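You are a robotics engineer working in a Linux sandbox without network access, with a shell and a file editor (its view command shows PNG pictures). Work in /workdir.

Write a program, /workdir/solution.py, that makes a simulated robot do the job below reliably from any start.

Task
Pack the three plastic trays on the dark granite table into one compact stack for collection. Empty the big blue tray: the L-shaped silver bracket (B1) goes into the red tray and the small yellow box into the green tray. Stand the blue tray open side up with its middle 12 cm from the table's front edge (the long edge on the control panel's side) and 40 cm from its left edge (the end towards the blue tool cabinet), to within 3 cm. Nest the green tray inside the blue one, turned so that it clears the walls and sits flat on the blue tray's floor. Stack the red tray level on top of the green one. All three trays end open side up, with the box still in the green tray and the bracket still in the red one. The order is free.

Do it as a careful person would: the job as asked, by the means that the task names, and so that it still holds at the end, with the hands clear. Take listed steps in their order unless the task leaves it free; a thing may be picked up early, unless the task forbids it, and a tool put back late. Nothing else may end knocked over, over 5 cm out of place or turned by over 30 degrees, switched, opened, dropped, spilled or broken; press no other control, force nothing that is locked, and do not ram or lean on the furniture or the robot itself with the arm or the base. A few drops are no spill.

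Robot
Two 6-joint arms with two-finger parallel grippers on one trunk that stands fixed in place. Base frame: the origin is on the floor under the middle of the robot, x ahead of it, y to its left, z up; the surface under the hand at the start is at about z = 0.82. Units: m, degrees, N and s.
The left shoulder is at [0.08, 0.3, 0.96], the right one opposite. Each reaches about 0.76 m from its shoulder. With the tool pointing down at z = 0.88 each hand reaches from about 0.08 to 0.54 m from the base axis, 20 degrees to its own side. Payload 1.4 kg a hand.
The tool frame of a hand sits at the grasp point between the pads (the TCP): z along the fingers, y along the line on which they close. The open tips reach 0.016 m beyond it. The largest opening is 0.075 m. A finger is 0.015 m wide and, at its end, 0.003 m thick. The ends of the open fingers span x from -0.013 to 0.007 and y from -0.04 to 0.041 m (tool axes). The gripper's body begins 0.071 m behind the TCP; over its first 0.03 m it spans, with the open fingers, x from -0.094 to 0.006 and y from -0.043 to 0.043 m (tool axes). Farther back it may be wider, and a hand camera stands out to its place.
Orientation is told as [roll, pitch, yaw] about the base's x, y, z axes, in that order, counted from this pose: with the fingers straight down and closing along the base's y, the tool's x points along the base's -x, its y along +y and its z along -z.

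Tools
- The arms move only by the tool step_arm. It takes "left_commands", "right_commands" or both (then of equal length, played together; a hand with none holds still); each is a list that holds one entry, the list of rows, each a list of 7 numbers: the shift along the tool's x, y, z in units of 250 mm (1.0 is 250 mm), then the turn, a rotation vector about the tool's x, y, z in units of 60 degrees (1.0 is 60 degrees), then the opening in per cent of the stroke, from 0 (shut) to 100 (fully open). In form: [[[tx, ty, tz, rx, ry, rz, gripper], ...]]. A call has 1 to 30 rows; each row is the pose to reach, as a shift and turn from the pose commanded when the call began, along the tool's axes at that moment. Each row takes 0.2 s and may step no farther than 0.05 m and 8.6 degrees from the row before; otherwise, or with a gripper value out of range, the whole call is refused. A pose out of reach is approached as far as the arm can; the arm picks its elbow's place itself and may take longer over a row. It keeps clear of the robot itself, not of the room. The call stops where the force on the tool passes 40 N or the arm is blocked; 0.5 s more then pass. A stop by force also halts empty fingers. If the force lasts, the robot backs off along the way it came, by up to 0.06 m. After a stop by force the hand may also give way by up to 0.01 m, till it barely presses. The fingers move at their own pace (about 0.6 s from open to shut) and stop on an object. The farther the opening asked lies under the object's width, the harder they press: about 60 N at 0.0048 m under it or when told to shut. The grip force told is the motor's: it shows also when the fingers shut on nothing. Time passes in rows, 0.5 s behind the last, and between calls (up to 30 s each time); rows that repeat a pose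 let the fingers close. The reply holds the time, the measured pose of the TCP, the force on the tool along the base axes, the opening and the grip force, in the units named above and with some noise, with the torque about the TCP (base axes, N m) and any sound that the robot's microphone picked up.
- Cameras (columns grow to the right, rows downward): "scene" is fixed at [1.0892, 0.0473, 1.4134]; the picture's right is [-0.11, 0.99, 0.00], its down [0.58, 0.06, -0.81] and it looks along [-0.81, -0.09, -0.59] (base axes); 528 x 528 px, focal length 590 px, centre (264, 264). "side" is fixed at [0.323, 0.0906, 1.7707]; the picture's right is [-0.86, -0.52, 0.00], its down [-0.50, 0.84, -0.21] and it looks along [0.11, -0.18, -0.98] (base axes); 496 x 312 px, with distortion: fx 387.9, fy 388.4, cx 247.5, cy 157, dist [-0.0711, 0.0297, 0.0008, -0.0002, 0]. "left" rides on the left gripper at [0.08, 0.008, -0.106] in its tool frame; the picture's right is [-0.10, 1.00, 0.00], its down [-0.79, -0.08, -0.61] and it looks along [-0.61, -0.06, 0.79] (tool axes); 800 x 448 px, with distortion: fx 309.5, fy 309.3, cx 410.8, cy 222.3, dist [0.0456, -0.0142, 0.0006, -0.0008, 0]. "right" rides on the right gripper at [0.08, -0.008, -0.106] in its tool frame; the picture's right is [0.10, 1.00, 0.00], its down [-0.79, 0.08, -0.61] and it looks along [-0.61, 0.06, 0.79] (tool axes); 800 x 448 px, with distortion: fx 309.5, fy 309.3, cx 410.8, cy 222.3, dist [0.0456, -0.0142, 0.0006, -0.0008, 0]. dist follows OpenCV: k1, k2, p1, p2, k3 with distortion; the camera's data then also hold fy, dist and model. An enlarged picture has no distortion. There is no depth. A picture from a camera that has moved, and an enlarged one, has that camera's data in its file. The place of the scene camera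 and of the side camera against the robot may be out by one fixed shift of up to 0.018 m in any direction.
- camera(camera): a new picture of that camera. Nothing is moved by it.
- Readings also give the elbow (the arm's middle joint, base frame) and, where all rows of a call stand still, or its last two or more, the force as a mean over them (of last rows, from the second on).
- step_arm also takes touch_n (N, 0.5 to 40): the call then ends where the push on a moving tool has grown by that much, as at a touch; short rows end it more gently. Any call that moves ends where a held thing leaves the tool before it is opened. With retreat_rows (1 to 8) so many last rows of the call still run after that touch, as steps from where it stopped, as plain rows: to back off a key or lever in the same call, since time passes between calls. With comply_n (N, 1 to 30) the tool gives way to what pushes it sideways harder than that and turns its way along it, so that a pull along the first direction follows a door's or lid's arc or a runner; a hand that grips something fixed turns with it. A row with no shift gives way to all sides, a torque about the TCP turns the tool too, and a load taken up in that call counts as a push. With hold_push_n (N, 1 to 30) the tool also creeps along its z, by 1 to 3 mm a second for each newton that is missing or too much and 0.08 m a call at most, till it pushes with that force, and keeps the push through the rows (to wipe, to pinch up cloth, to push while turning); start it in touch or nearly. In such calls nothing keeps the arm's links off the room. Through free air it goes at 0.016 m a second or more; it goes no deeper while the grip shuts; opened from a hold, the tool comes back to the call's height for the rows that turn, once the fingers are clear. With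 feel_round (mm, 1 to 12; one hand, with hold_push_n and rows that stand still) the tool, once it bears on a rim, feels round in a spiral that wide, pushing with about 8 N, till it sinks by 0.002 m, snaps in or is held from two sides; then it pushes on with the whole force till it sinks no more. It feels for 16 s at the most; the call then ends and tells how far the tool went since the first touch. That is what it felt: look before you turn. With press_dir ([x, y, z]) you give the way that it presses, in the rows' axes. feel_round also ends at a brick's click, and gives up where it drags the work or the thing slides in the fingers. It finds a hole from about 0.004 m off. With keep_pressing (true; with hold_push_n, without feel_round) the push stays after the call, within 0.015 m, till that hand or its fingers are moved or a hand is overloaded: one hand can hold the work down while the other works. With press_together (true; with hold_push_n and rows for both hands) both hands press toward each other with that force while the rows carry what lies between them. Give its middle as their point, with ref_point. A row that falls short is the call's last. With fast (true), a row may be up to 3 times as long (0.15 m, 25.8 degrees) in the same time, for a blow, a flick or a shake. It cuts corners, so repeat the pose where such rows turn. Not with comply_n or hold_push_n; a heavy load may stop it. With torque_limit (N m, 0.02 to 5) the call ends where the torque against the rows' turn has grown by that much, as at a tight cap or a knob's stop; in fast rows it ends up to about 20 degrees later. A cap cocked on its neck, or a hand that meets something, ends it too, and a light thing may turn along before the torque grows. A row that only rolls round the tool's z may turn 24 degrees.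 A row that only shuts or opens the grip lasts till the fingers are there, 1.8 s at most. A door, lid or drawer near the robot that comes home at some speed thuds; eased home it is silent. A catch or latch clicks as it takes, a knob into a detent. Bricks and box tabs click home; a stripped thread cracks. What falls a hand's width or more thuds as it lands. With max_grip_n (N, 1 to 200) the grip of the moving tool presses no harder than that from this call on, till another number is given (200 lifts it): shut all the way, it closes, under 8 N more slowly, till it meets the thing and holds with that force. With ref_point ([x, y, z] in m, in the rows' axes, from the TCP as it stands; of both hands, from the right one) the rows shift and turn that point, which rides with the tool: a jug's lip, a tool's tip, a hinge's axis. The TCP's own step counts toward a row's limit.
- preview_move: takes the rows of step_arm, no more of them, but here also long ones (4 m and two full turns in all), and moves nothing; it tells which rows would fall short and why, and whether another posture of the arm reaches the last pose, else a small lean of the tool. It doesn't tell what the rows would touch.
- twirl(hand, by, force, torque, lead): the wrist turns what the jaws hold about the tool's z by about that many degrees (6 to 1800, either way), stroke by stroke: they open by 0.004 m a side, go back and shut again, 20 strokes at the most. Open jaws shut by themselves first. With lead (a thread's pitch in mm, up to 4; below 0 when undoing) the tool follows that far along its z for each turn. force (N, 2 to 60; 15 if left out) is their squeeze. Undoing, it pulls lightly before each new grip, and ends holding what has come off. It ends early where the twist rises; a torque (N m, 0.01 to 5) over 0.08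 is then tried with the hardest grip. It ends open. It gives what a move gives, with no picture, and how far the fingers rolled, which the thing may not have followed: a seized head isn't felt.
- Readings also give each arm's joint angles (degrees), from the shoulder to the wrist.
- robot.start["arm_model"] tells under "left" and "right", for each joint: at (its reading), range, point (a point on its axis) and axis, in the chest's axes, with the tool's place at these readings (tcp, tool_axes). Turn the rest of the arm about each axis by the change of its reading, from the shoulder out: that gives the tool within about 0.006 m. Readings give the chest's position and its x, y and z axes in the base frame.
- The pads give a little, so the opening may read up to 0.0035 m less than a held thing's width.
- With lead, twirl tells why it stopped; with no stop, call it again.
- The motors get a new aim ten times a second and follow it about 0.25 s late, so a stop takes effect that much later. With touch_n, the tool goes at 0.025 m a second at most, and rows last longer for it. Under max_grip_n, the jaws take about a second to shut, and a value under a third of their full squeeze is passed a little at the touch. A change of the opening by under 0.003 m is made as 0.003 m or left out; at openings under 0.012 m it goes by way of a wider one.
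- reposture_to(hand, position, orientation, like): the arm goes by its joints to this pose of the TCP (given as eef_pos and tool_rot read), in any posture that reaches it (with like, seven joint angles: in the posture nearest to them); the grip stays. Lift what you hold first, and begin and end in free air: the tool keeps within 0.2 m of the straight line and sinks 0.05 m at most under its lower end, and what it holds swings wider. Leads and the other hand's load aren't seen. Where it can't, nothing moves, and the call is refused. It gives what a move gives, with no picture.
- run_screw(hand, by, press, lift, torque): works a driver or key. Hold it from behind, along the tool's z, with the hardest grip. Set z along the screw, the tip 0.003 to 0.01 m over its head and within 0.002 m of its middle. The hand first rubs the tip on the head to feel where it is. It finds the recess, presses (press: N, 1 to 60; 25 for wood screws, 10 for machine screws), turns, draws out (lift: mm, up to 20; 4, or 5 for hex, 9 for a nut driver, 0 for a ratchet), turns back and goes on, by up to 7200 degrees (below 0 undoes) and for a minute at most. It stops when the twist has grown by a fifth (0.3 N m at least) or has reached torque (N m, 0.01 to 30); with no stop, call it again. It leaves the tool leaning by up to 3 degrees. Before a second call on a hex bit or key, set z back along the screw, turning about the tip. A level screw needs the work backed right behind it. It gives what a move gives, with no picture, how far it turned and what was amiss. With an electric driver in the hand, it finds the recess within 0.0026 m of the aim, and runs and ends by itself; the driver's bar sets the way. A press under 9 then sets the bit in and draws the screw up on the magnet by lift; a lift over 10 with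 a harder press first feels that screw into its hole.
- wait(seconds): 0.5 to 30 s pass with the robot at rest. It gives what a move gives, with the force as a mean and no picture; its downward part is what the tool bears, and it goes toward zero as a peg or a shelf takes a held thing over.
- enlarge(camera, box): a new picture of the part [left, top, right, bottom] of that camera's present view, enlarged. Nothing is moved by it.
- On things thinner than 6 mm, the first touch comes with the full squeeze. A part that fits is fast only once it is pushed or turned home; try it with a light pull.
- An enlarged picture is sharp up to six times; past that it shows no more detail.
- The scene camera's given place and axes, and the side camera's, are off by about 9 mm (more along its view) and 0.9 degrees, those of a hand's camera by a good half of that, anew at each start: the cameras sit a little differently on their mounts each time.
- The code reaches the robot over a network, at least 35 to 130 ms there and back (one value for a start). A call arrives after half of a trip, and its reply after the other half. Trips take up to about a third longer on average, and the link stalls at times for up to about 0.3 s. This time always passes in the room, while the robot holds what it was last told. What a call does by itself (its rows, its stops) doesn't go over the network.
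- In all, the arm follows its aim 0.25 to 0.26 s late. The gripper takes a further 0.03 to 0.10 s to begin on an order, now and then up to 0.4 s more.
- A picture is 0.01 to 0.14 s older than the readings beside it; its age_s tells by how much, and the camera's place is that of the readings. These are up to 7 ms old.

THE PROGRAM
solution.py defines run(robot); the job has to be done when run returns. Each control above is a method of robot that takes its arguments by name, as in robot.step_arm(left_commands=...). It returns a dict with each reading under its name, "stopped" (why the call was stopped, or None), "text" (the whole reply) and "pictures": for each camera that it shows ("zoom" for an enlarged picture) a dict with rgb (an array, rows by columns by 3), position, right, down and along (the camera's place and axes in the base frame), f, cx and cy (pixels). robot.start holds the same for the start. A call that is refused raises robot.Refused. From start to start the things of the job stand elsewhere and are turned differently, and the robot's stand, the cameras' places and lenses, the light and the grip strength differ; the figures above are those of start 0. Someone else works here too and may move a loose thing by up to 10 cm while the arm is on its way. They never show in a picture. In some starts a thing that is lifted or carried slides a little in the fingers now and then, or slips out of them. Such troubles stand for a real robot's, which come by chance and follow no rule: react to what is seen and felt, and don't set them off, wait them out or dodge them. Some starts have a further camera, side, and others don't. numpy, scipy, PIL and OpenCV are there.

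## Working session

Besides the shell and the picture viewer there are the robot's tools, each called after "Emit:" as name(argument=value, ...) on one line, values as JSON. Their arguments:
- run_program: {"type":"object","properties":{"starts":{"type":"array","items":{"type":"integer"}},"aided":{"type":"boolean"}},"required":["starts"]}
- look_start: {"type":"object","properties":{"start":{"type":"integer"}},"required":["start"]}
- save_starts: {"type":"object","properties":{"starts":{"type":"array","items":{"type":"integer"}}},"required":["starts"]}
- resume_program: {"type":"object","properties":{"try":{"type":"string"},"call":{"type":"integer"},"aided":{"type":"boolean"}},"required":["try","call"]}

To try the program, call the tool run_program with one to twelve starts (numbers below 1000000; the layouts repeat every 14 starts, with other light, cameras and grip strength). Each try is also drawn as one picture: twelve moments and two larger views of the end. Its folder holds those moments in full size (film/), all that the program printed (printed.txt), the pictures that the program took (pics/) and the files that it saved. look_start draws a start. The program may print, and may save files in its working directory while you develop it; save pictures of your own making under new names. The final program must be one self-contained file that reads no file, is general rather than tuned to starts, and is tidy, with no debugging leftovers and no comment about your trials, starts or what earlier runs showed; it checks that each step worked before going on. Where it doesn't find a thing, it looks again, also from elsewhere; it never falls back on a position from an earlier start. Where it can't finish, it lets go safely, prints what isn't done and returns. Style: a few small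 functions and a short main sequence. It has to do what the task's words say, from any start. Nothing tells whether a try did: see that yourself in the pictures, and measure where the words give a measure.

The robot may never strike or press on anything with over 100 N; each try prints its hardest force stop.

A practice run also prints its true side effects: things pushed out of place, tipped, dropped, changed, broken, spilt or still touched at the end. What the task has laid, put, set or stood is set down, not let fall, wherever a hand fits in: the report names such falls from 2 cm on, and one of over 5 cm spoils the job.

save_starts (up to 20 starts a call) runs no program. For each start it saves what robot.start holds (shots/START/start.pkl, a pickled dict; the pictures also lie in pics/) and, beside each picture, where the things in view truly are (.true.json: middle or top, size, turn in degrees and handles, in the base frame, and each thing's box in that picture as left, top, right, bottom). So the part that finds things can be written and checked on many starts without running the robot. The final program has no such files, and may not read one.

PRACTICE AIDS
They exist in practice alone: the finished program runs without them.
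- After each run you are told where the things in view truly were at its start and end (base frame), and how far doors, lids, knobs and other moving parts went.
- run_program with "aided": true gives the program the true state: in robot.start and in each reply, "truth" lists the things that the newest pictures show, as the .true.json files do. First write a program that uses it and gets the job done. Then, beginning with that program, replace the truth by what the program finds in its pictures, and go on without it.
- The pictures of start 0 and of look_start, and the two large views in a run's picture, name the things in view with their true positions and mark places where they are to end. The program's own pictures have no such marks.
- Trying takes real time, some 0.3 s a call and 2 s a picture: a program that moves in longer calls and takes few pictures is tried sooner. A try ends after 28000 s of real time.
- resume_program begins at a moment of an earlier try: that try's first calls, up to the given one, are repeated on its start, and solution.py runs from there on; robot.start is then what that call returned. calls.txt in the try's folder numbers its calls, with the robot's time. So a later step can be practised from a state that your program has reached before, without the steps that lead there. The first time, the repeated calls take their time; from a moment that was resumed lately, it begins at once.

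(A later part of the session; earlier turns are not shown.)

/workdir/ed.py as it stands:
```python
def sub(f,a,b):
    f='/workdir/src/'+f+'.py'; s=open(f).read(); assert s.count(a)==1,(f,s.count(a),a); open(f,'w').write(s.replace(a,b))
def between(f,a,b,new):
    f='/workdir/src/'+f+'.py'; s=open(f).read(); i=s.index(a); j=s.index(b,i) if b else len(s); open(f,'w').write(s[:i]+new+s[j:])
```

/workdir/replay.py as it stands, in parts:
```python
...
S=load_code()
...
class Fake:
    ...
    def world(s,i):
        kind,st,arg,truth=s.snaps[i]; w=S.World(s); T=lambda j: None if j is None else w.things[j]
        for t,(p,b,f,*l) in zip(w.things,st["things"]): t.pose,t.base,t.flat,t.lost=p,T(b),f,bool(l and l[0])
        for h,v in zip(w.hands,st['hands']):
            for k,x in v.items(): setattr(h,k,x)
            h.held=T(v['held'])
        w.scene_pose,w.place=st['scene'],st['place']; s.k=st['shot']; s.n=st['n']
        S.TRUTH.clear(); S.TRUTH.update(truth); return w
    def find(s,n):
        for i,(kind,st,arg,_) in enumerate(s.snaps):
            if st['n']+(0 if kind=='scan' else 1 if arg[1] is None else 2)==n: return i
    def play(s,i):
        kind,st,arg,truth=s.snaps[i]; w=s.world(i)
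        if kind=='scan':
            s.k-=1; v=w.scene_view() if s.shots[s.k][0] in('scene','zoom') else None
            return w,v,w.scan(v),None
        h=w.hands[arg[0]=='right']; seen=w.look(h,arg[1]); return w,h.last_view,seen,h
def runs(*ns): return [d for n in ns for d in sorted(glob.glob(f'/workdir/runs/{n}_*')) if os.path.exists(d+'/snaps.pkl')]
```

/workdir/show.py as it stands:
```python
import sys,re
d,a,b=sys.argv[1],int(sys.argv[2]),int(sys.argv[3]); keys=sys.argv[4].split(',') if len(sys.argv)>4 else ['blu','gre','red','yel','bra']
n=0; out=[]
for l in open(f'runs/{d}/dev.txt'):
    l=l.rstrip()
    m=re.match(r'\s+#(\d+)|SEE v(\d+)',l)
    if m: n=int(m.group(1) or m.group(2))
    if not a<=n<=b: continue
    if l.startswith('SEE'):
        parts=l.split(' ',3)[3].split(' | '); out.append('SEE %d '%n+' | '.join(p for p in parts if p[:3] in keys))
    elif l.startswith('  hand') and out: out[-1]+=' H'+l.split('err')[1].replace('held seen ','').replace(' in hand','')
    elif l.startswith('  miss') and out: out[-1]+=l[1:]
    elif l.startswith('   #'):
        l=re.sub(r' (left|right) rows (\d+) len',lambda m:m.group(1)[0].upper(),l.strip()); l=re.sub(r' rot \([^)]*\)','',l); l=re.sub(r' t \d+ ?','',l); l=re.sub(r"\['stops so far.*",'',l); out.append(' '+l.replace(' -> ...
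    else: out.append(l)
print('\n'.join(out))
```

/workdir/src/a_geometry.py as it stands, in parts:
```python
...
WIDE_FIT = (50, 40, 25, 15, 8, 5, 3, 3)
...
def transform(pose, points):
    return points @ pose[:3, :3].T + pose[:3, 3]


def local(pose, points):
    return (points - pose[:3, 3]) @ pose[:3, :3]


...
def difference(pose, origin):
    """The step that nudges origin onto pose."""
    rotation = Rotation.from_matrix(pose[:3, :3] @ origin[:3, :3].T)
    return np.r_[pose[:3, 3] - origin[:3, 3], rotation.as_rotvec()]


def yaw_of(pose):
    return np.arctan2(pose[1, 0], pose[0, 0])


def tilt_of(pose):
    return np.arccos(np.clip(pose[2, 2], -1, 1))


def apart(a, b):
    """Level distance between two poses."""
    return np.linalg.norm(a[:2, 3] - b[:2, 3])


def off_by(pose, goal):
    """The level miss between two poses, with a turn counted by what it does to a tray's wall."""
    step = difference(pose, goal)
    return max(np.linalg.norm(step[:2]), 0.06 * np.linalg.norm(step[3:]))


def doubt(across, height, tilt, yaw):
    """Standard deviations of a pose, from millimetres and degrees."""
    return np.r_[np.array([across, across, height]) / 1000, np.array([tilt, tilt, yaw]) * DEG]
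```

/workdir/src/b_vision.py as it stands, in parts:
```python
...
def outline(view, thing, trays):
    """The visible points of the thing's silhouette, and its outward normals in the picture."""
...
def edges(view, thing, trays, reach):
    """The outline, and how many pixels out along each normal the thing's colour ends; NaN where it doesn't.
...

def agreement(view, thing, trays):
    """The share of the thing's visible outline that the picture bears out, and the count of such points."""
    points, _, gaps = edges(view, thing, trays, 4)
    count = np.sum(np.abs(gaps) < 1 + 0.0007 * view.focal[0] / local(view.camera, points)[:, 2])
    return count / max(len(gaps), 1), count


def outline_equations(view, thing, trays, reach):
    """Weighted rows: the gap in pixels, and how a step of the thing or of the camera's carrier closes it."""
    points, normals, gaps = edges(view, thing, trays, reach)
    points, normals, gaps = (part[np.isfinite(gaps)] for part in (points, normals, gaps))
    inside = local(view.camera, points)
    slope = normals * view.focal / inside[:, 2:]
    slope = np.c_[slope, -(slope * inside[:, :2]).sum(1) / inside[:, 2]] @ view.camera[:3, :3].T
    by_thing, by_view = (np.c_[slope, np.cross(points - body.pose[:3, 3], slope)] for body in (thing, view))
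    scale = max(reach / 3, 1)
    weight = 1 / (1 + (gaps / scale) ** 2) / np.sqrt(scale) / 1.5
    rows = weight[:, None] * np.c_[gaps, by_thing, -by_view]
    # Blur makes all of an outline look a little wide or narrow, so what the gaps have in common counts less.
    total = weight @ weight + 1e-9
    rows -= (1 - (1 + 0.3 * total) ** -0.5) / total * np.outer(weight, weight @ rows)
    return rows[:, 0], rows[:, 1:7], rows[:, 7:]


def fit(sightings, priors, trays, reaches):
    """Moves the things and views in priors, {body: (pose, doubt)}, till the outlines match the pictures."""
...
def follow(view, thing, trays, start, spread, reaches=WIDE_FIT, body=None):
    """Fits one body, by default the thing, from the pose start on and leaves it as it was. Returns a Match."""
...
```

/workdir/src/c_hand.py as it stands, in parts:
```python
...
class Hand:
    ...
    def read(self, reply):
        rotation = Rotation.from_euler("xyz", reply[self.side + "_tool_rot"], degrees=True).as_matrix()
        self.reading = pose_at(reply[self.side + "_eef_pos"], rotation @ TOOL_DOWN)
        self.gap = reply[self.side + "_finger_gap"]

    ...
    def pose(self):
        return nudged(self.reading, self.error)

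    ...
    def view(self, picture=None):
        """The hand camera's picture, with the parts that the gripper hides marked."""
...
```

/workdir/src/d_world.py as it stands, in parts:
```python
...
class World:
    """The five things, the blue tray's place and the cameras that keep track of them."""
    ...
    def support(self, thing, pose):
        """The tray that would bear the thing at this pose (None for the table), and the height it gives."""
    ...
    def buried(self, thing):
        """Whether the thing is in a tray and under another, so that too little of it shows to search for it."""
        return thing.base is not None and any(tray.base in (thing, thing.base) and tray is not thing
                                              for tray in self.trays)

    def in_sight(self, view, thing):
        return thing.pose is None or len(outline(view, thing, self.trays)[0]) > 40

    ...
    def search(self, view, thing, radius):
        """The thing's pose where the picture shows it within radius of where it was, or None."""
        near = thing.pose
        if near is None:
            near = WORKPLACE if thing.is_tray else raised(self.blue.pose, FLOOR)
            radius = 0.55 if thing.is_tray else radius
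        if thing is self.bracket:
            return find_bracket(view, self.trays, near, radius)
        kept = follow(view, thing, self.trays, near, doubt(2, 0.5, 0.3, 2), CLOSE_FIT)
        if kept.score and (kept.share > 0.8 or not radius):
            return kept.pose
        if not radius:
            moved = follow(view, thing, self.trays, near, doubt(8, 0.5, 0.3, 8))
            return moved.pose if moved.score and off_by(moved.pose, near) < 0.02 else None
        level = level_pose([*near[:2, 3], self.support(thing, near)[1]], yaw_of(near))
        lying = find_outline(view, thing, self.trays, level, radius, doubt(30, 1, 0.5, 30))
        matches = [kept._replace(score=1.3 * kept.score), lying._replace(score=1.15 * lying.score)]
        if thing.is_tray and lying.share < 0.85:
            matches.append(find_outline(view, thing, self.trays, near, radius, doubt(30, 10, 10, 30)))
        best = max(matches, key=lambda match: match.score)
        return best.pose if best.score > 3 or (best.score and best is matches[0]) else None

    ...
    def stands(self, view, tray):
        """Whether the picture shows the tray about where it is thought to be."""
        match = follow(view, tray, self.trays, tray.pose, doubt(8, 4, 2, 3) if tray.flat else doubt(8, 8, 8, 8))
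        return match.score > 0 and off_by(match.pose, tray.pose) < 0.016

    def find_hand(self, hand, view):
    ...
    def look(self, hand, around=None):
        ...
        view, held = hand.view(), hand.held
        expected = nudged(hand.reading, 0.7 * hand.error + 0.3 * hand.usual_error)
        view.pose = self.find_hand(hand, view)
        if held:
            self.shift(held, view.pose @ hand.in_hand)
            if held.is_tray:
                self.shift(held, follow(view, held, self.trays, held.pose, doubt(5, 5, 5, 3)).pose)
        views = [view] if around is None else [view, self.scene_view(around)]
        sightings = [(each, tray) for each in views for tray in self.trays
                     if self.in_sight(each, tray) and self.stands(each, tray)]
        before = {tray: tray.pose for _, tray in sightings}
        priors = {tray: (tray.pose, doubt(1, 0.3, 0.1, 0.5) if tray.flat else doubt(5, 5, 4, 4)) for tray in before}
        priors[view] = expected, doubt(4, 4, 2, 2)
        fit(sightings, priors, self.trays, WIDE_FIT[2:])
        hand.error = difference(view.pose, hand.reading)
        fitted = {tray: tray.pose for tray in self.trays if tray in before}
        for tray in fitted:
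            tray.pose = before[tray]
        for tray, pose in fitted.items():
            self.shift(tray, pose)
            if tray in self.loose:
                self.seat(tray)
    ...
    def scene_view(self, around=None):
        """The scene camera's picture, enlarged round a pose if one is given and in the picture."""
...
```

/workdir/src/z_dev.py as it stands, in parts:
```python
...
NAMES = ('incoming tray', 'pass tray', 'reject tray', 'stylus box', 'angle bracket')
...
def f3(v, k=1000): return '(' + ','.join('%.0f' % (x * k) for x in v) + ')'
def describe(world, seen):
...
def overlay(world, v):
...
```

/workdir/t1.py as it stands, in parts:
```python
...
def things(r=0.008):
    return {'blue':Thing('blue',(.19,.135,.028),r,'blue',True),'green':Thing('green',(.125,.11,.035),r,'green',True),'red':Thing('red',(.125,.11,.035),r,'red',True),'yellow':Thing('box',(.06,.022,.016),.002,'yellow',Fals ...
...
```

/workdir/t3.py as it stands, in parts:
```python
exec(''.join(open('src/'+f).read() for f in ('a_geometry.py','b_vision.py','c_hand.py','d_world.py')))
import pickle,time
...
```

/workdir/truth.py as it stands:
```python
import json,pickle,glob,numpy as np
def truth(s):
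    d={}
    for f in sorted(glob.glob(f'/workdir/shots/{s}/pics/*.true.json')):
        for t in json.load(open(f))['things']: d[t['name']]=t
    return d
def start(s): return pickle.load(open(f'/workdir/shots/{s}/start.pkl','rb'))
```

View /workdir/m.png

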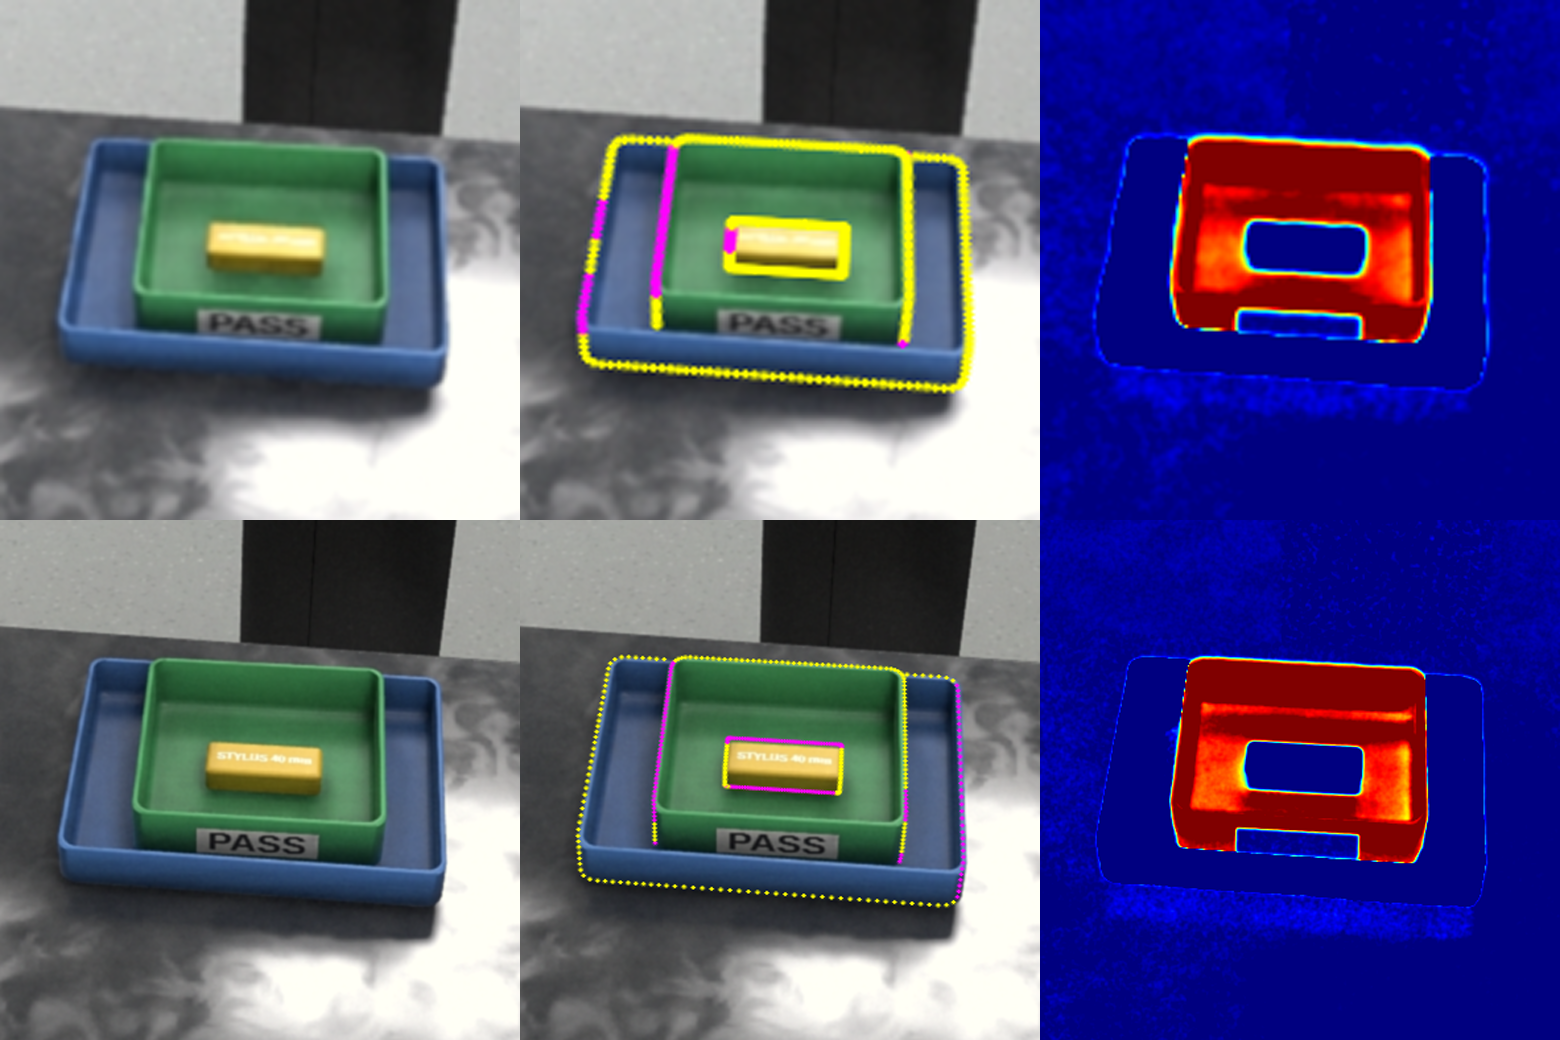

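```bash
cd /workdir && cat > t11.py <<'EOF'
from replay import *
import re
# share of the kept hypothesis in every scene scan, and two-view tilt after letting go
for d in runs('009','010'):
    f=Fake(d); out=[]; low=[]
    for i,(kind,st,arg,tr) in enumerate(f.snaps):
        if kind=='scan' and f.shots[st['shot']-1][0] in('scene','zoom'):
            w=f.world(i); f.k-=1; v=w.scene_view()
            for t,n in zip(w.things[:3],S.NAMES):
                if t.pose is None or w.buried(t) or t not in w.loose or not w.in_sight(v,t): continue
                m=S.follow(v,t,w.trays,t.pose,S.doubt(2,.5,.3,2),S.CLOSE_FIT)
                if m.share<0.85: low.append('%d%s%s%.2f/T%d'%(st['n'],t.name[:2],'L' if t.lost else ' ',m.share,tr[n].get('tilt',0)))
        if kind=='look' and arg[1] is not None and all(h['held'] is None for h in st['hands']):
            seat=S.World.seat; rec=[]
            def spy(self,t):
                if t.is_tray and not t.flat: rec.append('%s t%.1f dz%.0f'%(t.name[:2],S.tilt_of(t.pose)/S.DEG,1000*(t.pose[2,3]-self.support(t,t.pose)[1])))
                seat(self,t)
            S.World.seat=spy; f.play(i); S.World.seat=seat; out+=rec
    print(d[14:],'|',', '.join(out),'| LOW',' '.join(low),flush=True)
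EOF
python3 t11.py
```

```text
009_start10 | bl t0.1 dz0, gr t0.4 dz0, re t0.8 dz-0 | LOW 
009_start11 | bl t0.4 dz0, gr t0.7 dz-1, re t1.5 dz-1 | LOW 
009_start12 | bl t0.4 dz1, gr t0.2 dz0, re t0.2 dz-1 | LOW 10re 0.76/T0 35re 0.78/T0 57re 0.79/T0 78re 0.78/T0 104bl 0.83/T0 105re 0.78/T0 131re 0.83/T0
009_start13 | bl t0.4 dz1, gr t0.8 dz-1, re t0.5 dz-1 | LOW 10re 0.77/T0
009_start2 | bl t0.4 dz1, gr t0.7 dz-0, re t0.4 dz-0 | LOW 
009_start3 | bl t0.3 dz-0, gr t0.1 dz1, re t0.2 dz-1 | LOW 
009_start4 | bl t0.2 dz1, gr t0.2 dz0, re t0.7 dz-1 | LOW 
009_start5 | bl t0.4 dz0, gr t0.8 dz0, re t0.5 dz-1 | LOW 
009_start6 | bl t0.1 dz0, gr t0.6 dz0, re t0.4 dz-1 | LOW 5gr 0.80/T0 9gr 0.84/T0 31gr 0.83/T0
009_start7 |  | LOW 5re 0.85/T0 9re 0.83/T0 17re 0.83/T0 25re 0.84/T0 33re 0.83/T0
009_start8 | bl t0.2 dz0, gr t0.3 dz-1, re t0.6 dz-1 | LOW 98bl 0.84/T0
009_start9 | bl t0.5 dz-0, gr t0.7 dz-0, re t1.3 dz-1 | LOW 5re 0.82/T0 9re 0.84/T0 31re 0.83/T0 105gr 0.83/T0
010_start14 | bl t0.2 dz1, gr t0.5 dz-1, re t0.4 dz-0 | LOW 
010_start15 | bl t0.1 dz0, gr t0.6 dz0, re t1.1 dz4 | LOW 6reL0.81/T0 11re 0.83/T0 33re 0.80/T0 56re 0.77/T0 79re 0.79/T0 110bl 0.82/T0 110re 0.76/T0 139re 0.82/T0 140re 0.80/T0
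010_start16 | bl t0.5 dz1, gr t1.1 dz1, re t0.2 dz-1 | LOW 
010_start17 | bl t0.5 dz-1, gr t1.2 dz-1, re t1.3 dz-0 | LOW 140re 0.82/T0 141re 0.73/T0
010_start18 | bl t0.6 dz1, gr t1.0 dz0, re t1.0 dz-1 | LOW 7re 0.72/T0 12re 0.72/T0 36bl 0.80/T0 36re 0.78/T0 60bl 0.80/T0 60re 0.78/T0 83bl 0.78/T0 83re 0.78/T0 109bl 0.79/T0 109re 0.78/T0 138bl 0.82/T0
010_start19 | bl t0.3 dz-1, gr t0.6 dz-1, re t0.9 dz0 | LOW 108bl 0.83/T0 134re 0.83/T0
010_start20 | bl t0.1 dz1, gr t0.1 dz1, re t1.5 dz57, re t0.2 dz0 | LOW 124re 0.00/T0
010_start7 | bl t0.2 dz0, gr t0.4 dz-0, gr t0.4 dz-0, gr t0.0 dz-0, gr t0.5 dz-0 | LOW 6reL0.83/T0 34re 0.84/T0 57re 0.84/T0 80re 0.85/T0 121gr 0.68/T0 122gr 0.74/T0 145gr 0.66/T0 145re 0.85/T0 167gr 0.69/T0 167re 0.85/T0 189bl 0.82/T0 189gr 0.71/T0 189re 0.84/T0
```

```bash
cd /workdir && cat > t12.py <<'EOF'
from replay import *
# mean outward gap (mm) per tray and picture kind, with a balanced fit
for d in runs('009','010'):
    f=Fake(d); acc={}
    for i,(kind,st,arg,tr) in enumerate(f.snaps):
        if kind=='scan' and f.shots[st['shot']-1][0] in('scene','zoom') and i>1:
            w=f.world(i); f.k-=1; v=w.scene_view(); c=f.shots[st['shot']-1][0]
            for t,n in zip(w.things[:3],S.NAMES):
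                if t.pose is None or w.buried(t) or not w.in_sight(v,t): continue
                t.pose=S.follow(v,t,w.trays,t.pose,S.doubt(2,.5,.3,2),(10,10,10)).pose
                P,N,g=S.edges(v,t,w.trays,6); mm=g*S.local(v.camera,P)[:,2]/v.focal[0]*1000
                side=np.abs(N[:,0])>.7
                acc.setdefault(c[0]+t.name[0],[]).append((np.nanmedian(mm[side&(N[:,0]>0)])/2+np.nanmedian(mm[side&(N[:,0]<0)])/2,np.nanmedian(mm[~side]),np.isnan(g).mean()))
    print(d[14:],' '.join('%s %.1f/%.1f/%.2f'%(k,*np.nanmedian(a,0)) for k,a in sorted(acc.items())),flush=True)
EOF
python3 t12.py 2>/dev/null
```

```text
009_start10 sb -0.3/-0.2/0.00 sg 0.7/0.3/0.00 sr -0.5/-0.6/0.10 zb -0.2/-0.2/0.00 zg 0.5/0.2/0.00 zr 0.0/-0.1/0.00
009_start11 sb 0.5/-0.0/0.00 sg 0.2/0.1/0.00 sr 0.0/0.3/0.00 zb 0.5/-0.0/0.00 zg 0.7/0.3/0.00 zr 0.6/0.0/0.02
009_start12 sb 0.5/0.4/0.00 sg 0.8/0.3/0.00 sr 0.6/0.5/0.00 zb 0.0/0.2/0.00 zg 0.4/0.2/0.04 zr 0.2/0.3/0.20
009_start13 sb -0.6/-0.5/0.00 sg 0.3/-0.8/0.11 sr 0.5/0.5/0.00 zb -0.5/-0.5/0.00 zg 0.1/-0.7/0.04 zr -0.2/0.0/0.01
009_start2 sb -0.7/-0.4/0.00 sg 0.4/-0.8/0.11 sr 0.4/0.2/0.00 zb -0.5/-0.4/0.00 zg 0.3/-0.5/0.00 zr -0.2/0.1/0.00
009_start3 sb -0.4/-0.1/0.00 sg -0.2/-0.1/0.00 sr 0.5/-0.2/0.00 zb -0.2/-0.1/0.00 zg -0.2/-0.0/0.00 zr 0.1/-0.0/0.00
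009_start4 sb -0.5/-0.3/0.00 sg 0.9/-0.0/0.01 sr 0.3/0.2/0.09 zb -0.7/-0.4/0.00 zg 0.6/-0.4/0.00 zr 0.1/-0.4/0.00
009_start5 sb -0.4/-0.6/0.00 sg 0.7/0.1/0.00 sr -0.5/-0.4/0.00 zb -0.4/-0.6/0.00 zg 0.4/0.1/0.00 zr -0.1/-0.3/0.00
009_start6 sb 0.0/-0.5/0.00 sg 1.5/-0.4/0.00 sr 0.3/0.3/0.00 zb 0.1/-0.3/0.00 zg 0.4/0.2/0.00 zr -0.1/0.0/0.01
009_start7 sb 0.6/0.0/0.00 sg 0.1/-0.0/0.00 sr 0.8/0.7/0.00 zb 0.8/0.0/0.00 zg nan/-0.0/0.02
009_start8 sb -0.4/-0.4/0.00 sg -0.2/-0.2/0.00 sr 0.6/-0.1/0.00 zb 0.1/-0.2/0.00 zg 0.8/0.4/0.00 zr 0.5/0.1/0.01
009_start9 sb -0.4/-0.4/0.00 sg 0.1/-0.2/0.00 sr 2.1/0.7/0.00 zb -0.3/-0.3/0.00 zg -0.4/-0.3/0.12 zr 0.5/0.3/0.00
010_start14 sb -1.2/-0.2/0.00 sg 0.4/-0.1/0.00 sr 0.3/0.3/0.00 zb -0.8/-0.1/0.00 zg 0.4/-0.1/0.00 zr 0.1/0.1/0.00
010_start15 sb 0.6/0.5/0.00 sg 0.5/0.3/0.00 sr 1.9/0.7/0.00 zb 0.7/0.4/0.00 zg 0.9/0.5/0.00 zr 0.8/0.4/0.00
010_start16 sb 0.2/-0.2/0.00 sg 0.1/0.2/0.10 sr 0.9/-0.1/0.00 zb 0.1/-0.2/0.00 zg -0.3/0.2/0.00 zr 0.2/0.4/0.00
010_start17 sb 0.7/0.0/0.00 sg 0.1/-0.0/0.00 sr 0.1/0.6/0.00 zb 0.4/0.1/0.00 zg 0.5/-0.0/0.01 zr -0.2/0.3/0.01
010_start18 sb -0.8/-0.9/0.00 sg 0.1/0.1/0.00 sr -0.6/0.0/0.12 zb -1.0/-0.8/0.00 zg -0.3/0.0/0.00 zr -0.5/-0.3/0.21
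010_start19 sb -0.5/-0.4/0.00 sg -0.6/-0.5/0.00 sr -0.5/-0.7/0.00 zb -0.2/-0.2/0.00 zg 0.6/0.2/0.00 zr 0.2/-0.3/0.02
010_start20 sb -0.2/-0.2/0.00 sg 0.5/0.1/0.00 sr 0.7/0.4/0.00 zb -0.2/-0.2/0.00 zg 0.2/0.1/0.00 zr 0.3/0.1/0.00
010_start7 sb 0.8/0.2/0.00 sg 1.2/0.6/0.00 sr 0.8/0.6/0.00 zb 0.9/0.3/0.00 zg 0.3/0.2/0.00
```

```bash
cd /workdir && cat > bench.py <<'EOF'
from replay import *
from multiprocessing import Pool
cv2.setNumThreads(1)
def cen(t): return S.transform(t.pose,np.array([.007,.006,t.size[2]/2]) if t.colour is None else np.array([0,0,t.size[2]/2]))
def one(d):
    f=Fake(d); rel=[]; bad=[]; sh=[]
    for i,(kind,st,arg,tr) in enumerate(f.snaps):
        if kind=='scan' and f.shots[st['shot']-1][0] not in('scene','zoom'): continue
        if kind=='look' and arg[1] is None and 'all' not in sys.argv: continue
        w0=f.world(i); w,v,seen,h=f.play(i)
        for t,t0,n in zip(w.things,w0.things,S.NAMES):
            if t.pose is None or n not in tr: continue
            if t in seen:
                e=cen(t)-tr[n]['centre']
                if t.is_tray and t in w.loose and not t.flat and tr[n].get('tilt',0)<2 and t0.pose is not None and t0.pose[2,3]<.87: bad.append('%d%s:notflat'%(st['n'],n[:3]))
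                if np.linalg.norm(e)>.016: bad.append('%d%s:off%.0f'%(st['n'],n[:3],1000*np.linalg.norm(e)))
                if kind=='scan' and t.colour: sh.append(S.agreement(v,t,w.trays)[0])
            elif t0.pose is not None and not w.buried(t) and w.in_sight(v,t) and (t.is_tray or t in w.loose): bad.append('%d%s:unseen%s'%(st['n'],n[:3],kind[0]))
        if kind=='look':
            for a,b in ((1,0),(2,1)):
                A,B=w.things[a],w.things[b]; ta,tb=tr[S.NAMES[a]],tr[S.NAMES[b]]
                if A in seen and S.apart(A.pose,B.pose)<.05: rel.append(np.r_[1000*(cen(A)-cen(B)-np.array(ta['centre'])+tb['centre']),(S.yaw_of(A.pose)/S.DEG-S.yaw_of(B.pose)/S.DEG-ta['yaw']+tb['yaw']+90)%180-90])
    return d,rel,bad,sh
if __name__=='__main__':
    R=[];SH=[]
    for d,rel,bad,sh in Pool(2).imap(one,runs(*[a for a in sys.argv[1:] if a!='all'])):
        R+=rel; SH+=sh
        if bad: print(d[14:],' '.join(bad),flush=True)
    R=np.array(R); print('rel rms',np.sqrt((R**2).mean(0)).round(2),'max',np.abs(R).max(0).round(1),len(R),'share pct 0,2,10',np.percentile(SH,[0,2,10]).round(2))
EOF
export OMP_NUM_THREADS=1 OPENBLAS_NUM_THREADS=1; time python3 bench.py 009 010
```

```text
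009_start10 71ang:unseenl 87ang:unseenl
009_start11 69ang:unseenl 88ang:unseenl 115sty:unseenl
009_start12 57ang:unseens 78ang:unseens 105ang:unseens
009_start13 96ang:unseenl
009_start2 70ang:unseenl
009_start3 55ang:unseens 76ang:unseens 103ang:unseens
009_start5 70ang:unseenl
009_start6 53ang:unseens 74ang:unseens 100ang:unseens
009_start8 94ang:unseenl
009_start9 32sty:unseens
010_start15 75ang:unseenl 98ang:unseenl
010_start16 74ang:unseens 90ang:unseenl 95ang:unseens 124ang:unseens 145ang:unseenl 149ang:unseens 150ang:unseens
010_start19 29pas:unseenl 57ang:unseens 81ang:unseens 109ang:unseens
010_start20 120rej:off58 120ang:unseenl
010_start7 121pas:notflat 122pas:notflat 122pas:off17 122sty:off24 145pas:notflat 146pas:notflat 167pas:notflat 168pas:notflat 189pas:notflat 190pas:notflat
rel rms [1.41 1.11 1.38 0.5 ] max [ 5.6 13.3  8.4  1.3] 225 share pct 0,2,10 [0.19 0.79 0.88]
real	0m52.676s
user	1m40.746s
sys	0m1.038s
```

```bash
cd /workdir && cp -r src src_bak1 && python3 - <<'EOF'
from ed import *
sub('b_vision','''def agreement(view, thing, trays):
    """The share of the thing's visible outline that the picture bears out, and the count of such points."""
    points, _, gaps = edges(view, thing, trays, 4)
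    count = np.sum(np.abs(gaps) < 1 + 0.0007 * view.focal[0] / local(view.camera, points)[:, 2])
''','''def slack(view, points):
    """By how many pixels an outline may miss at these points and still be right: a pixel and a millimetre."""
    return 1 + 0.001 * view.focal[0] / local(view.camera, points)[:, 2]


def agreement(view, thing, trays):
    """The share of the thing's visible outline that the picture bears out, and the count of such points."""
    points, _, gaps = edges(view, thing, trays, 4)
    count = np.sum(np.abs(gaps) < slack(view, points))
''')
sub('b_vision','''    scale = max(reach / 3, 1)
''','''    scale = np.maximum(reach / 3, 0.8 * slack(view, points))
''')
EOF
export OMP_NUM_THREADS=1 OPENBLAS_NUM_THREADS=1; time python3 bench.py 009 010
```

```text
009_start10 71ang:unseenl 87ang:unseenl
009_start11 69ang:unseenl 88ang:unseenl 115sty:unseenl
009_start12 57ang:unseens 78ang:unseens 105ang:unseens
009_start13 96ang:unseenl
009_start2 70ang:unseenl
009_start3 55ang:unseens 76ang:unseens 103ang:unseens
009_start5 70ang:unseenl
009_start6 53ang:unseens 74ang:unseens 100ang:unseens
009_start8 94ang:unseenl
010_start15 75ang:unseenl 98ang:unseenl
010_start16 74ang:unseens 90ang:unseenl 95ang:unseens 124ang:unseens 145ang:unseenl 149ang:unseens 150ang:unseens
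010_start19 29pas:unseenl 57ang:unseens 81ang:unseens 109ang:unseens
010_start20 120rej:off58 120ang:unseenl
010_start7 121pas:notflat 145pas:notflat 146pas:notflat 167pas:notflat 168pas:notflat 190pas:notflat
rel rms [1.44 1.12 1.42 0.5 ] max [ 5.9 13.4  8.5  1.3] 225 share pct 0,2,10 [0.72 0.84 0.89]
real	0m49.777s
user	1m35.710s
sys	0m1.097s
```

```bash
cd /workdir && python3 - <<'EOF'
from ed import *
sub('d_world','if kept.score and (kept.share > 0.8 or not radius):','if kept.score and (kept.share > 0.8 or not radius or not thing.lost):')
s=open('bench.py').read()
s=s.replace("%180-90])","%180-90]); bad+=['%d%s:rel%s'%(st['n'],A.name[:3],rel[-1].round())]*int(np.abs(rel[-1]).max()>4.5)")
s=s.replace("elif t0.pose is not None and","elif t.colour and t0.pose is not None and")
open('bench.py','w').write(s)
EOF
export OMP_NUM_THREADS=1 OPENBLAS_NUM_THREADS=1; time python3 bench.py 009 010; python3 show.py 010_start7 95 121 blu,gre
```

```text
009_start11 115sty:unseenl
009_start9 123red:rel[-0. -0. -5. -0.]
010_start15 130red:rel[ 5. -2.  3. -0.]
010_start19 29pas:unseenl
010_start20 120rej:off58
010_start7 94gre:rel[-4. 13.  9.  0.] 98gre:rel[ 5.  1.  3. -1.] 102gre:rel[ 5. -0.  5.  0.] 105gre:rel[5. 1. 4. 0.] 108gre:rel[ 6.  0.  6. -0.] 122pas:notflat 122sty:off16 146pas:notflat 168pas:notflat 190pas:notflat
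rel rms [1.44 1.12 1.42 0.5 ] max [ 5.9 13.4  8.5  1.3] 225 share pct 0,2,10 [0.64 0.82 0.89]
SEE 96 blu* (463,-47,0) -89 t0 e(1,-1,0)-0 T0 | gre*! (464,-50,47) 91 t0 e(-3,12,8)-0 T5 H (-3,1,-3) (1,4,2) True (-61,-2,26)
 #97R 51 g0(467,-102,866) F (1,-1,3) 2.2 miss (4,7,12)
 #98R 17 g0(468,-104,863) F (-1,-1,6) 2.4 miss (4,5,8)
SEE 100 blu* (463,-46,0) -90 t0 e(1,-0,0)-1 T0 | gre*! (474,-51,9) 89 t4 e(6,0,3)-2 T1 H (2,-9,-6) (1,3,1) True (-61,-2,27)
 #101R 49 g0(462,-114,882) F (-2,-2,-3) 2.2 miss (-5,-10,-17)
 #102R 22 g0(468,-105,894) F (0,-0,-3) 2.2 miss (0,-0,-5)
SEE 104 blu* (463,-47,0) -90 t0 e(1,-1,0)-1 T0 | gre*! (474,-55,36) 91 t2 e(6,-1,4)-0 T3 H (4,-10,-5) (-2,4,2) True (-61,-2,26)
 #105R 9 g0(467,-104,904) F (1,0,-3) 2.2 miss (-1,0,1)
SEE 107 blu* (463,-47,0) -90 t0 e(1,-1,0)-1 T0 | gre*! (473,-55,46) 91 t2 e(6,-0,4)-0 T3 H (5,-10,-4) (-2,5,2) True (-61,-2,26)
 #108R 17 g0(457,-96,903) F (7,5,0) 2.2 miss (1,2,2)
SEE 110 blu* (463,-47,0) -90 t0 e(1,-1,0)-1 T0 | gre*! (466,-47,47) 90 t1 e(6,-1,6)-1 T2 H (6,-12,-5) (-2,4,1) True (-61,-2,26)
 #111R 58 g0(456,-96,863) F (-2,-0,5) 2.2 miss (1,0,8)
 #112R 8 g0(456,-94,863) F (-0,-1,8) 2.2 miss (0,2,7)
SEE 114 blu* (463,-46,0) -90 t0 e(1,-0,0)-1 T0 | gre*! (458,-44,5) 91 t0 e(1,-0,1)-1 T1 H (1,-11,-6) (-3,4,2) True (-61,-2,26)
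 #115R 0 g36(455,-95,851) F (1,0,2) 27.3
 #116R 65 g36(454,-95,902) F (1,0,-2) 27.3 miss (-0,-1,-2)
 #117R 50 g36(416,-94,933) F (5,2,1) 27.3 miss (1,1,1)
SEE 119 blu* (463,-47,0) -89 t0 e(1,-1,0)-0 T0 | gre* (458,-44,4) 91 t0 e(1,-0,0)-1 T0 H (2,-11,-9) (-3,4,2)
 #120R 289 g100(358,-359,1038) F (-2,1,-2) 75.0 miss (-1,-0,-2)
SEE 121 blu* (463,-48,0) -90 t0 e(1,-2,0)-1 T0 | gre*! (465,-45,14) 91 t9 e(5,-1,11)-1 T0
real	0m49.656s
user	1m35.443s
sys	0m1.157s
```

```bash
cd /workdir && python3 show.py 010_start7 82 96 blu,gre,red; cat > t13.py <<'EOF'
from replay import *
d,n=sys.argv[1],int(sys.argv[2]); f=Fake('runs/'+d); i=f.find(n)
w,v,seen,h=f.play(i); print(S.describe(w,seen), h.error)
ims=[S.overlay(w,v)]
if f.snaps[i][2][1] is not None:
    f.k-=1; ims.append(S.overlay(w,w.scene_view(f.snaps[i][2][1])))
ims=[cv2.resize(x,None,fx=560/x.shape[0],fy=560/x.shape[0]) for x in ims]
cv2.imwrite('m.png',np.hstack(ims))
EOF
python3 t13.py 010_start7 96
```

```text
 #82R 161 g36(427,-272,935) F (-8,-1,-2) 27.2
 #83R 9 g36(432,-267,930) F (-3,-1,-1) 27.2 miss (0,1,1)
SEE 84 blu (463,-47,0) -89 t0 e(1,-1,0)-0 T0 | gre* (481,-326,0) -11 t0 e(0,-4,0)0 T0 | red (472,187,0) -0 t0 e(2,2,0)-0 T0 H (-2,-4,-5) (1,6,1)
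 #85R 58 g36(425,-307,889) F (4,1,0) 27.2 miss (0,-1,1)
SEE 86 blu (463,-47,0) -89 t0 e(1,-1,0)-0 T0 | gre* (482,-326,0) -11 t0 e(1,-4,0)0 T0 | red (472,187,0) -0 t0 e(2,2,0)-0 T0 H (-4,-0,-6) (1,5,2)
 #87R 39 g36(425,-313,857) F (0,0,2) 27.2 miss (-2,-3,-1)
SEE 88 blu (463,-47,0) -89 t0 e(1,-1,0)-0 T0 | gre* (482,-326,0) -11 t0 e(1,-4,0)0 T0 | red (472,187,0) -0 t0 e(2,2,0)-0 T0 H (-4,0,-3) (1,6,2)
 #89R 0 g0(424,-313,856) F (-2,-1,1) 2.2
 #90R 55 g0(421,-313,898) F (0,0,-3) 2.2 miss (-3,0,-3)
SEE 91 blu (463,-47,0) -89 t0 e(1,-1,0)-0 T0 | gre*! (477,-324,41) -10 t1 e(1,-3,1)-0 T1 | red (472,187,0) -0 t0 e(2,2,0)-0 T0 H (-3,1,-3) (1,5,2) True (-61,-2,26)
 #92R 92 g0(425,-225,899) F (-3,-2,-2) 2.2 miss (-1,-1,1)
SEE 93 blu (463,-47,0) -89 t0 e(1,-1,0)-0 T0 | gre*! (470,-186,43) 41 t1 e(1,7,4)-0 T3 | red (472,187,0) -0 t0 e(2,2,0)-0 T0 H (-3,1,-3) (1,5,2) True (-61,-2,27)
 #94R 120 g0(465,-112,903) F (-4,-3,-1) 2.2 miss (1,-2,2)
SEE 96 blu* (463,-47,0) -89 t0 e(1,-1,0)-0 T0 | gre*! (464,-50,47) 91 t0 e(-3,12,8)-0 T5 | red (472,187,0) -0 t0 e(2,2,0)-0 T0 H (-3,1,-3) (1,4,2) True (-61,-2,26)
blu* (463,-47,0) -90 t0 e(1,-1,0)-1 T0 | gre*! (464,-50,47) 91 t0 e(-3,12,9)-0 T5 | red (472,187,0) -0 t0 e(2,2,0)-0 T0 | yel (464,-49,51) 90 t0 e(-3,12,8)-1 T5 | bra (485,188,4) -4 t0 e(4,0,0)-2 T0 [-0.00252294  0.00135505 -0.0033377   0.02198835  0.07711591  0.03263896]
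```

View /workdir/m.png

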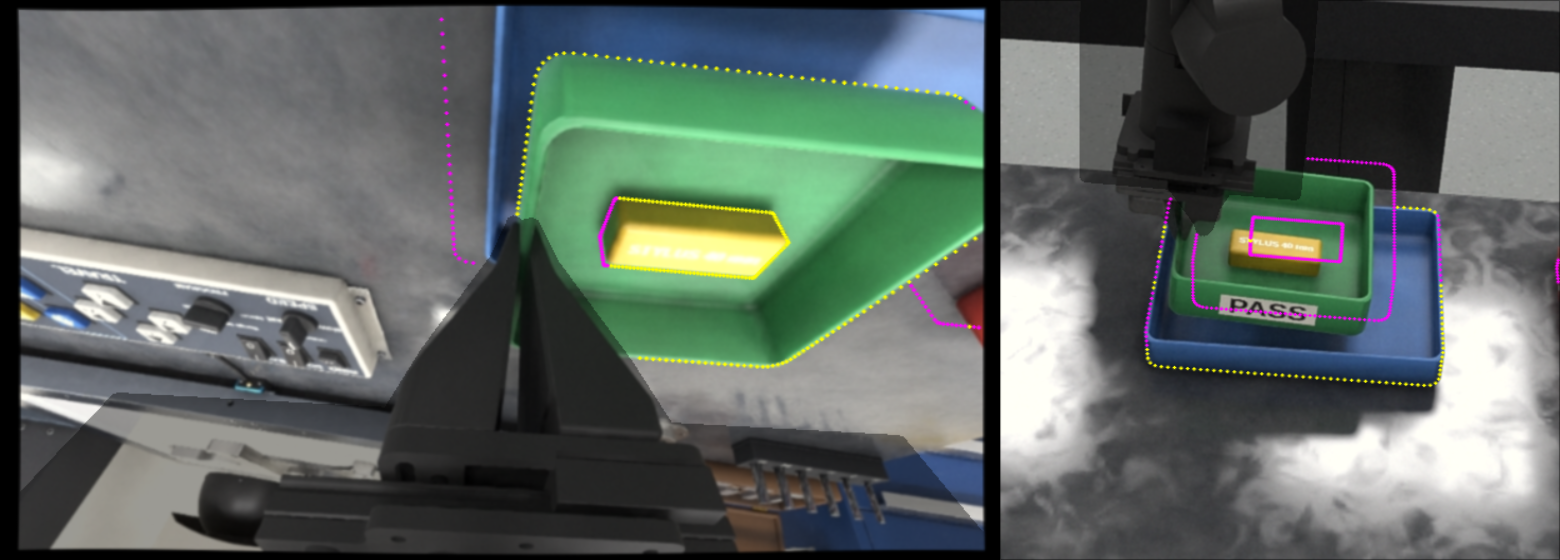

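```bash
cd /workdir && cat > t14.py <<'EOF'
from replay import *
d,n=sys.argv[1],int(sys.argv[2]); f=Fake('runs/'+d); i=f.find(n)
fo=S.follow
def spy(view,thing,trays,start,spread,reaches=S.WIDE_FIT,body=None):
    m=fo(view,thing,trays,start,spread,reaches,body)
    print('view f%.0f'%view.focal[0],thing.name,'body' if body else '', 'n',len(S.outline(view,thing,trays)[0]),'score %.1f share %.2f'%m[:2],S.f3(S.difference(m.pose,start)[:3]),S.f3(S.difference(m.pose,start)[3:],57.3)); return m
S.follow=spy
w,v,seen,h=f.play(i); print(S.describe(w,seen))
EOF
python3 t14.py 010_start7 96;  python3 t14.py 010_start7 104
```

```text
view f310 green tray  n 120 score 10.9 share 1.00 (-0,-0,1) (-0,0,-0)
view f310 green tray  n 120 score 10.7 share 1.00 (-0,-0,-0) (0,0,0)
view f1266 blue tray  n 118 score 9.2 share 0.95 (3,0,3) (1,-1,-1)
view f1266 green tray  n 134 score 10.1 share 0.96 (11,-14,-1) (-4,-1,-0)
blu* (463,-47,0) -90 t0 e(1,-1,0)-1 T0 | gre*! (464,-50,47) 91 t0 e(-3,12,9)-0 T5 | red (472,187,0) -0 t0 e(2,2,0)-0 T0 | yel (464,-49,51) 90 t0 e(-3,12,8)-1 T5 | bra (485,188,4) -4 t0 e(4,0,0)-2 T0
view f310 green tray  n 116 score 10.8 share 1.00 (-0,-1,-2) (-2,-0,-0)
view f310 green tray  n 119 score 10.8 share 1.00 (-0,-0,0) (-0,0,-0)
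view f1261 blue tray  n 114 score 10.1 share 0.98 (3,-0,3) (1,-1,-0)
view f1261 green tray  n 136 score 11.3 share 0.99 (3,-3,1) (-4,1,2)
blu* (463,-47,0) -90 t0 e(1,-1,0)-1 T0 | gre*! (474,-55,36) 91 t2 e(6,-1,5)-0 T3 | red (472,187,0) -0 t0 e(2,2,0)-0 T0 | yel (474,-54,40) 90 t2 e(5,-2,5)-1 T3 | bra (485,188,4) -4 t0 e(4,0,0)-2 T0
```

```bash
cd /workdir && python3 - <<'EOF'
from ed import *
sub('d_world','''        return match.score > 0 and off_by(match.pose, tray.pose) < 0.016
''','''        return match.score > 0 and off_by(match.pose, tray.pose) < (0.016 if tray in self.loose else 0.035)
''')
sub('d_world','''        sightings = [(each, tray) for each in views for tray in self.trays
                     if self.in_sight(each, tray) and self.stands(each, tray)]
        before = {tray: tray.pose for _, tray in sightings}
''','''        before = {tray: tray.pose for tray in self.trays
                  if any(self.in_sight(each, tray) and self.stands(each, tray) for each in views)}
''')
sub('d_world','fit(sightings, priors, self.trays, WIDE_FIT[2:])','fit(list(itertools.product(views, before)), priors, self.trays, WIDE_FIT[2:])')
EOF
export OMP_NUM_THREADS=1 OPENBLAS_NUM_THREADS=1; time python3 bench.py 009 010
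```

```text
009_start11 115sty:unseenl
009_start9 126red:rel[-0.  0. -5. -0.]
010_start19 29pas:unseenl
010_start20 120rej:off58
010_start7 98gre:rel[ 6.  1.  4. -1.] 102gre:rel[ 5. -0.  4.  1.] 105gre:rel[5. 1. 4. 1.] 108gre:rel[ 5.  0.  5. -0.] 122pas:notflat 122sty:off16 146pas:notflat 168pas:notflat 190pas:notflat
rel rms [1.25 0.61 1.15 0.49] max [6.  2.2 5.4 1.3] 225 share pct 0,2,10 [0.64 0.82 0.89]
real	0m46.295s
user	1m28.941s
sys	0m1.128s
```

```bash
cd /workdir && export OMP_NUM_THREADS=1 OPENBLAS_NUM_THREADS=1; for k in 1.0 3.0; do sed -i -E "s/\(1 \+ [0-9.]+ \* total\)/(1 + $k * total)/" src/b_vision.py; grep -n "\* total" src/b_vision.py; python3 bench.py 009 010; done; cat t3.py
```

```text
230:    rows -= (1 - (1 + 1.0 * total) ** -0.5) / total * np.outer(weight, weight @ rows)
009_start11 115sty:unseenl
009_start9 123red:rel[-0. -0. -5. -0.] 126red:rel[-1.  0. -5. -0.]
010_start19 29pas:unseenl
010_start20 120rej:unseenl
010_start7 98gre:rel[ 5.  1.  3. -0.] 108gre:rel[ 5.  0.  5. -0.] 122pas:notflat 146pas:notflat 168pas:notflat 190pas:notflat
rel rms [1.18 0.65 1.13 0.5 ] max [5.4 2.2 4.7 1.3] 225 share pct 0,2,10 [0.66 0.81 0.89]
230:    rows -= (1 - (1 + 3.0 * total) ** -0.5) / total * np.outer(weight, weight @ rows)
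009_start11 115sty:unseenl
009_start9 87gre:rel[-8. -2.  3.  0.] 90gre:rel[-2.  1.  5. -0.] 123red:rel[-0. -0. -5. -0.] 126red:rel[-1.  0. -5. -0.]
010_start19 29pas:unseenl
010_start20 120rej:unseenl
010_start7 108gre:rel[ 5.  0.  5. -0.] 122pas:notflat 146pas:notflat 168pas:notflat 190pas:notflat
rel rms [1.22 0.69 1.22 0.5 ] max [7.6 2.1 5.  1.3] 225 share pct 0,2,10 [0.64 0.81 0.89]
exec(''.join(open('src/'+f).read() for f in ('a_geometry.py','b_vision.py','c_hand.py','d_world.py')))
import pickle,time
from truth import *
class R: pass
for s in range(20):
    r=R(); r.start=start(s); w=World(r)
    tr=truth(s); v=View(r.start['pictures']['scene'],w.scene_pose); t=time.time()
    for h in w.hands: h.cover(v,BODY)
    line_up(w,v,[h.view(r.start['pictures'][h.side]) for h in w.hands])
    seen=w.scan(v); t=time.time()-t
    line=''
    for th,n in zip(w.things,('incoming tray','pass tray','reject tray','stylus box','angle bracket')):
        if th.pose is None: line+=' NONE'; continue
        p=transform(th.pose,np.array([.007,.006,0]) if th is w.bracket else np.zeros(3)); per=360 if th is w.bracket else 180
        line+=' (%d,%d,%d%s)'%(*((p[:2]-tr[n]['centre'][:2])*1000),(yaw_of(th.pose)/DEG-tr[n]['yaw']+per/2)%per-per/2,'' if th.flat else '!')
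    print(s,line,'%.1fs'%t,[(h.error*[1e3,1e3,1e3,57,57,57]).round().astype(int).tolist() for h in w.hands])
```

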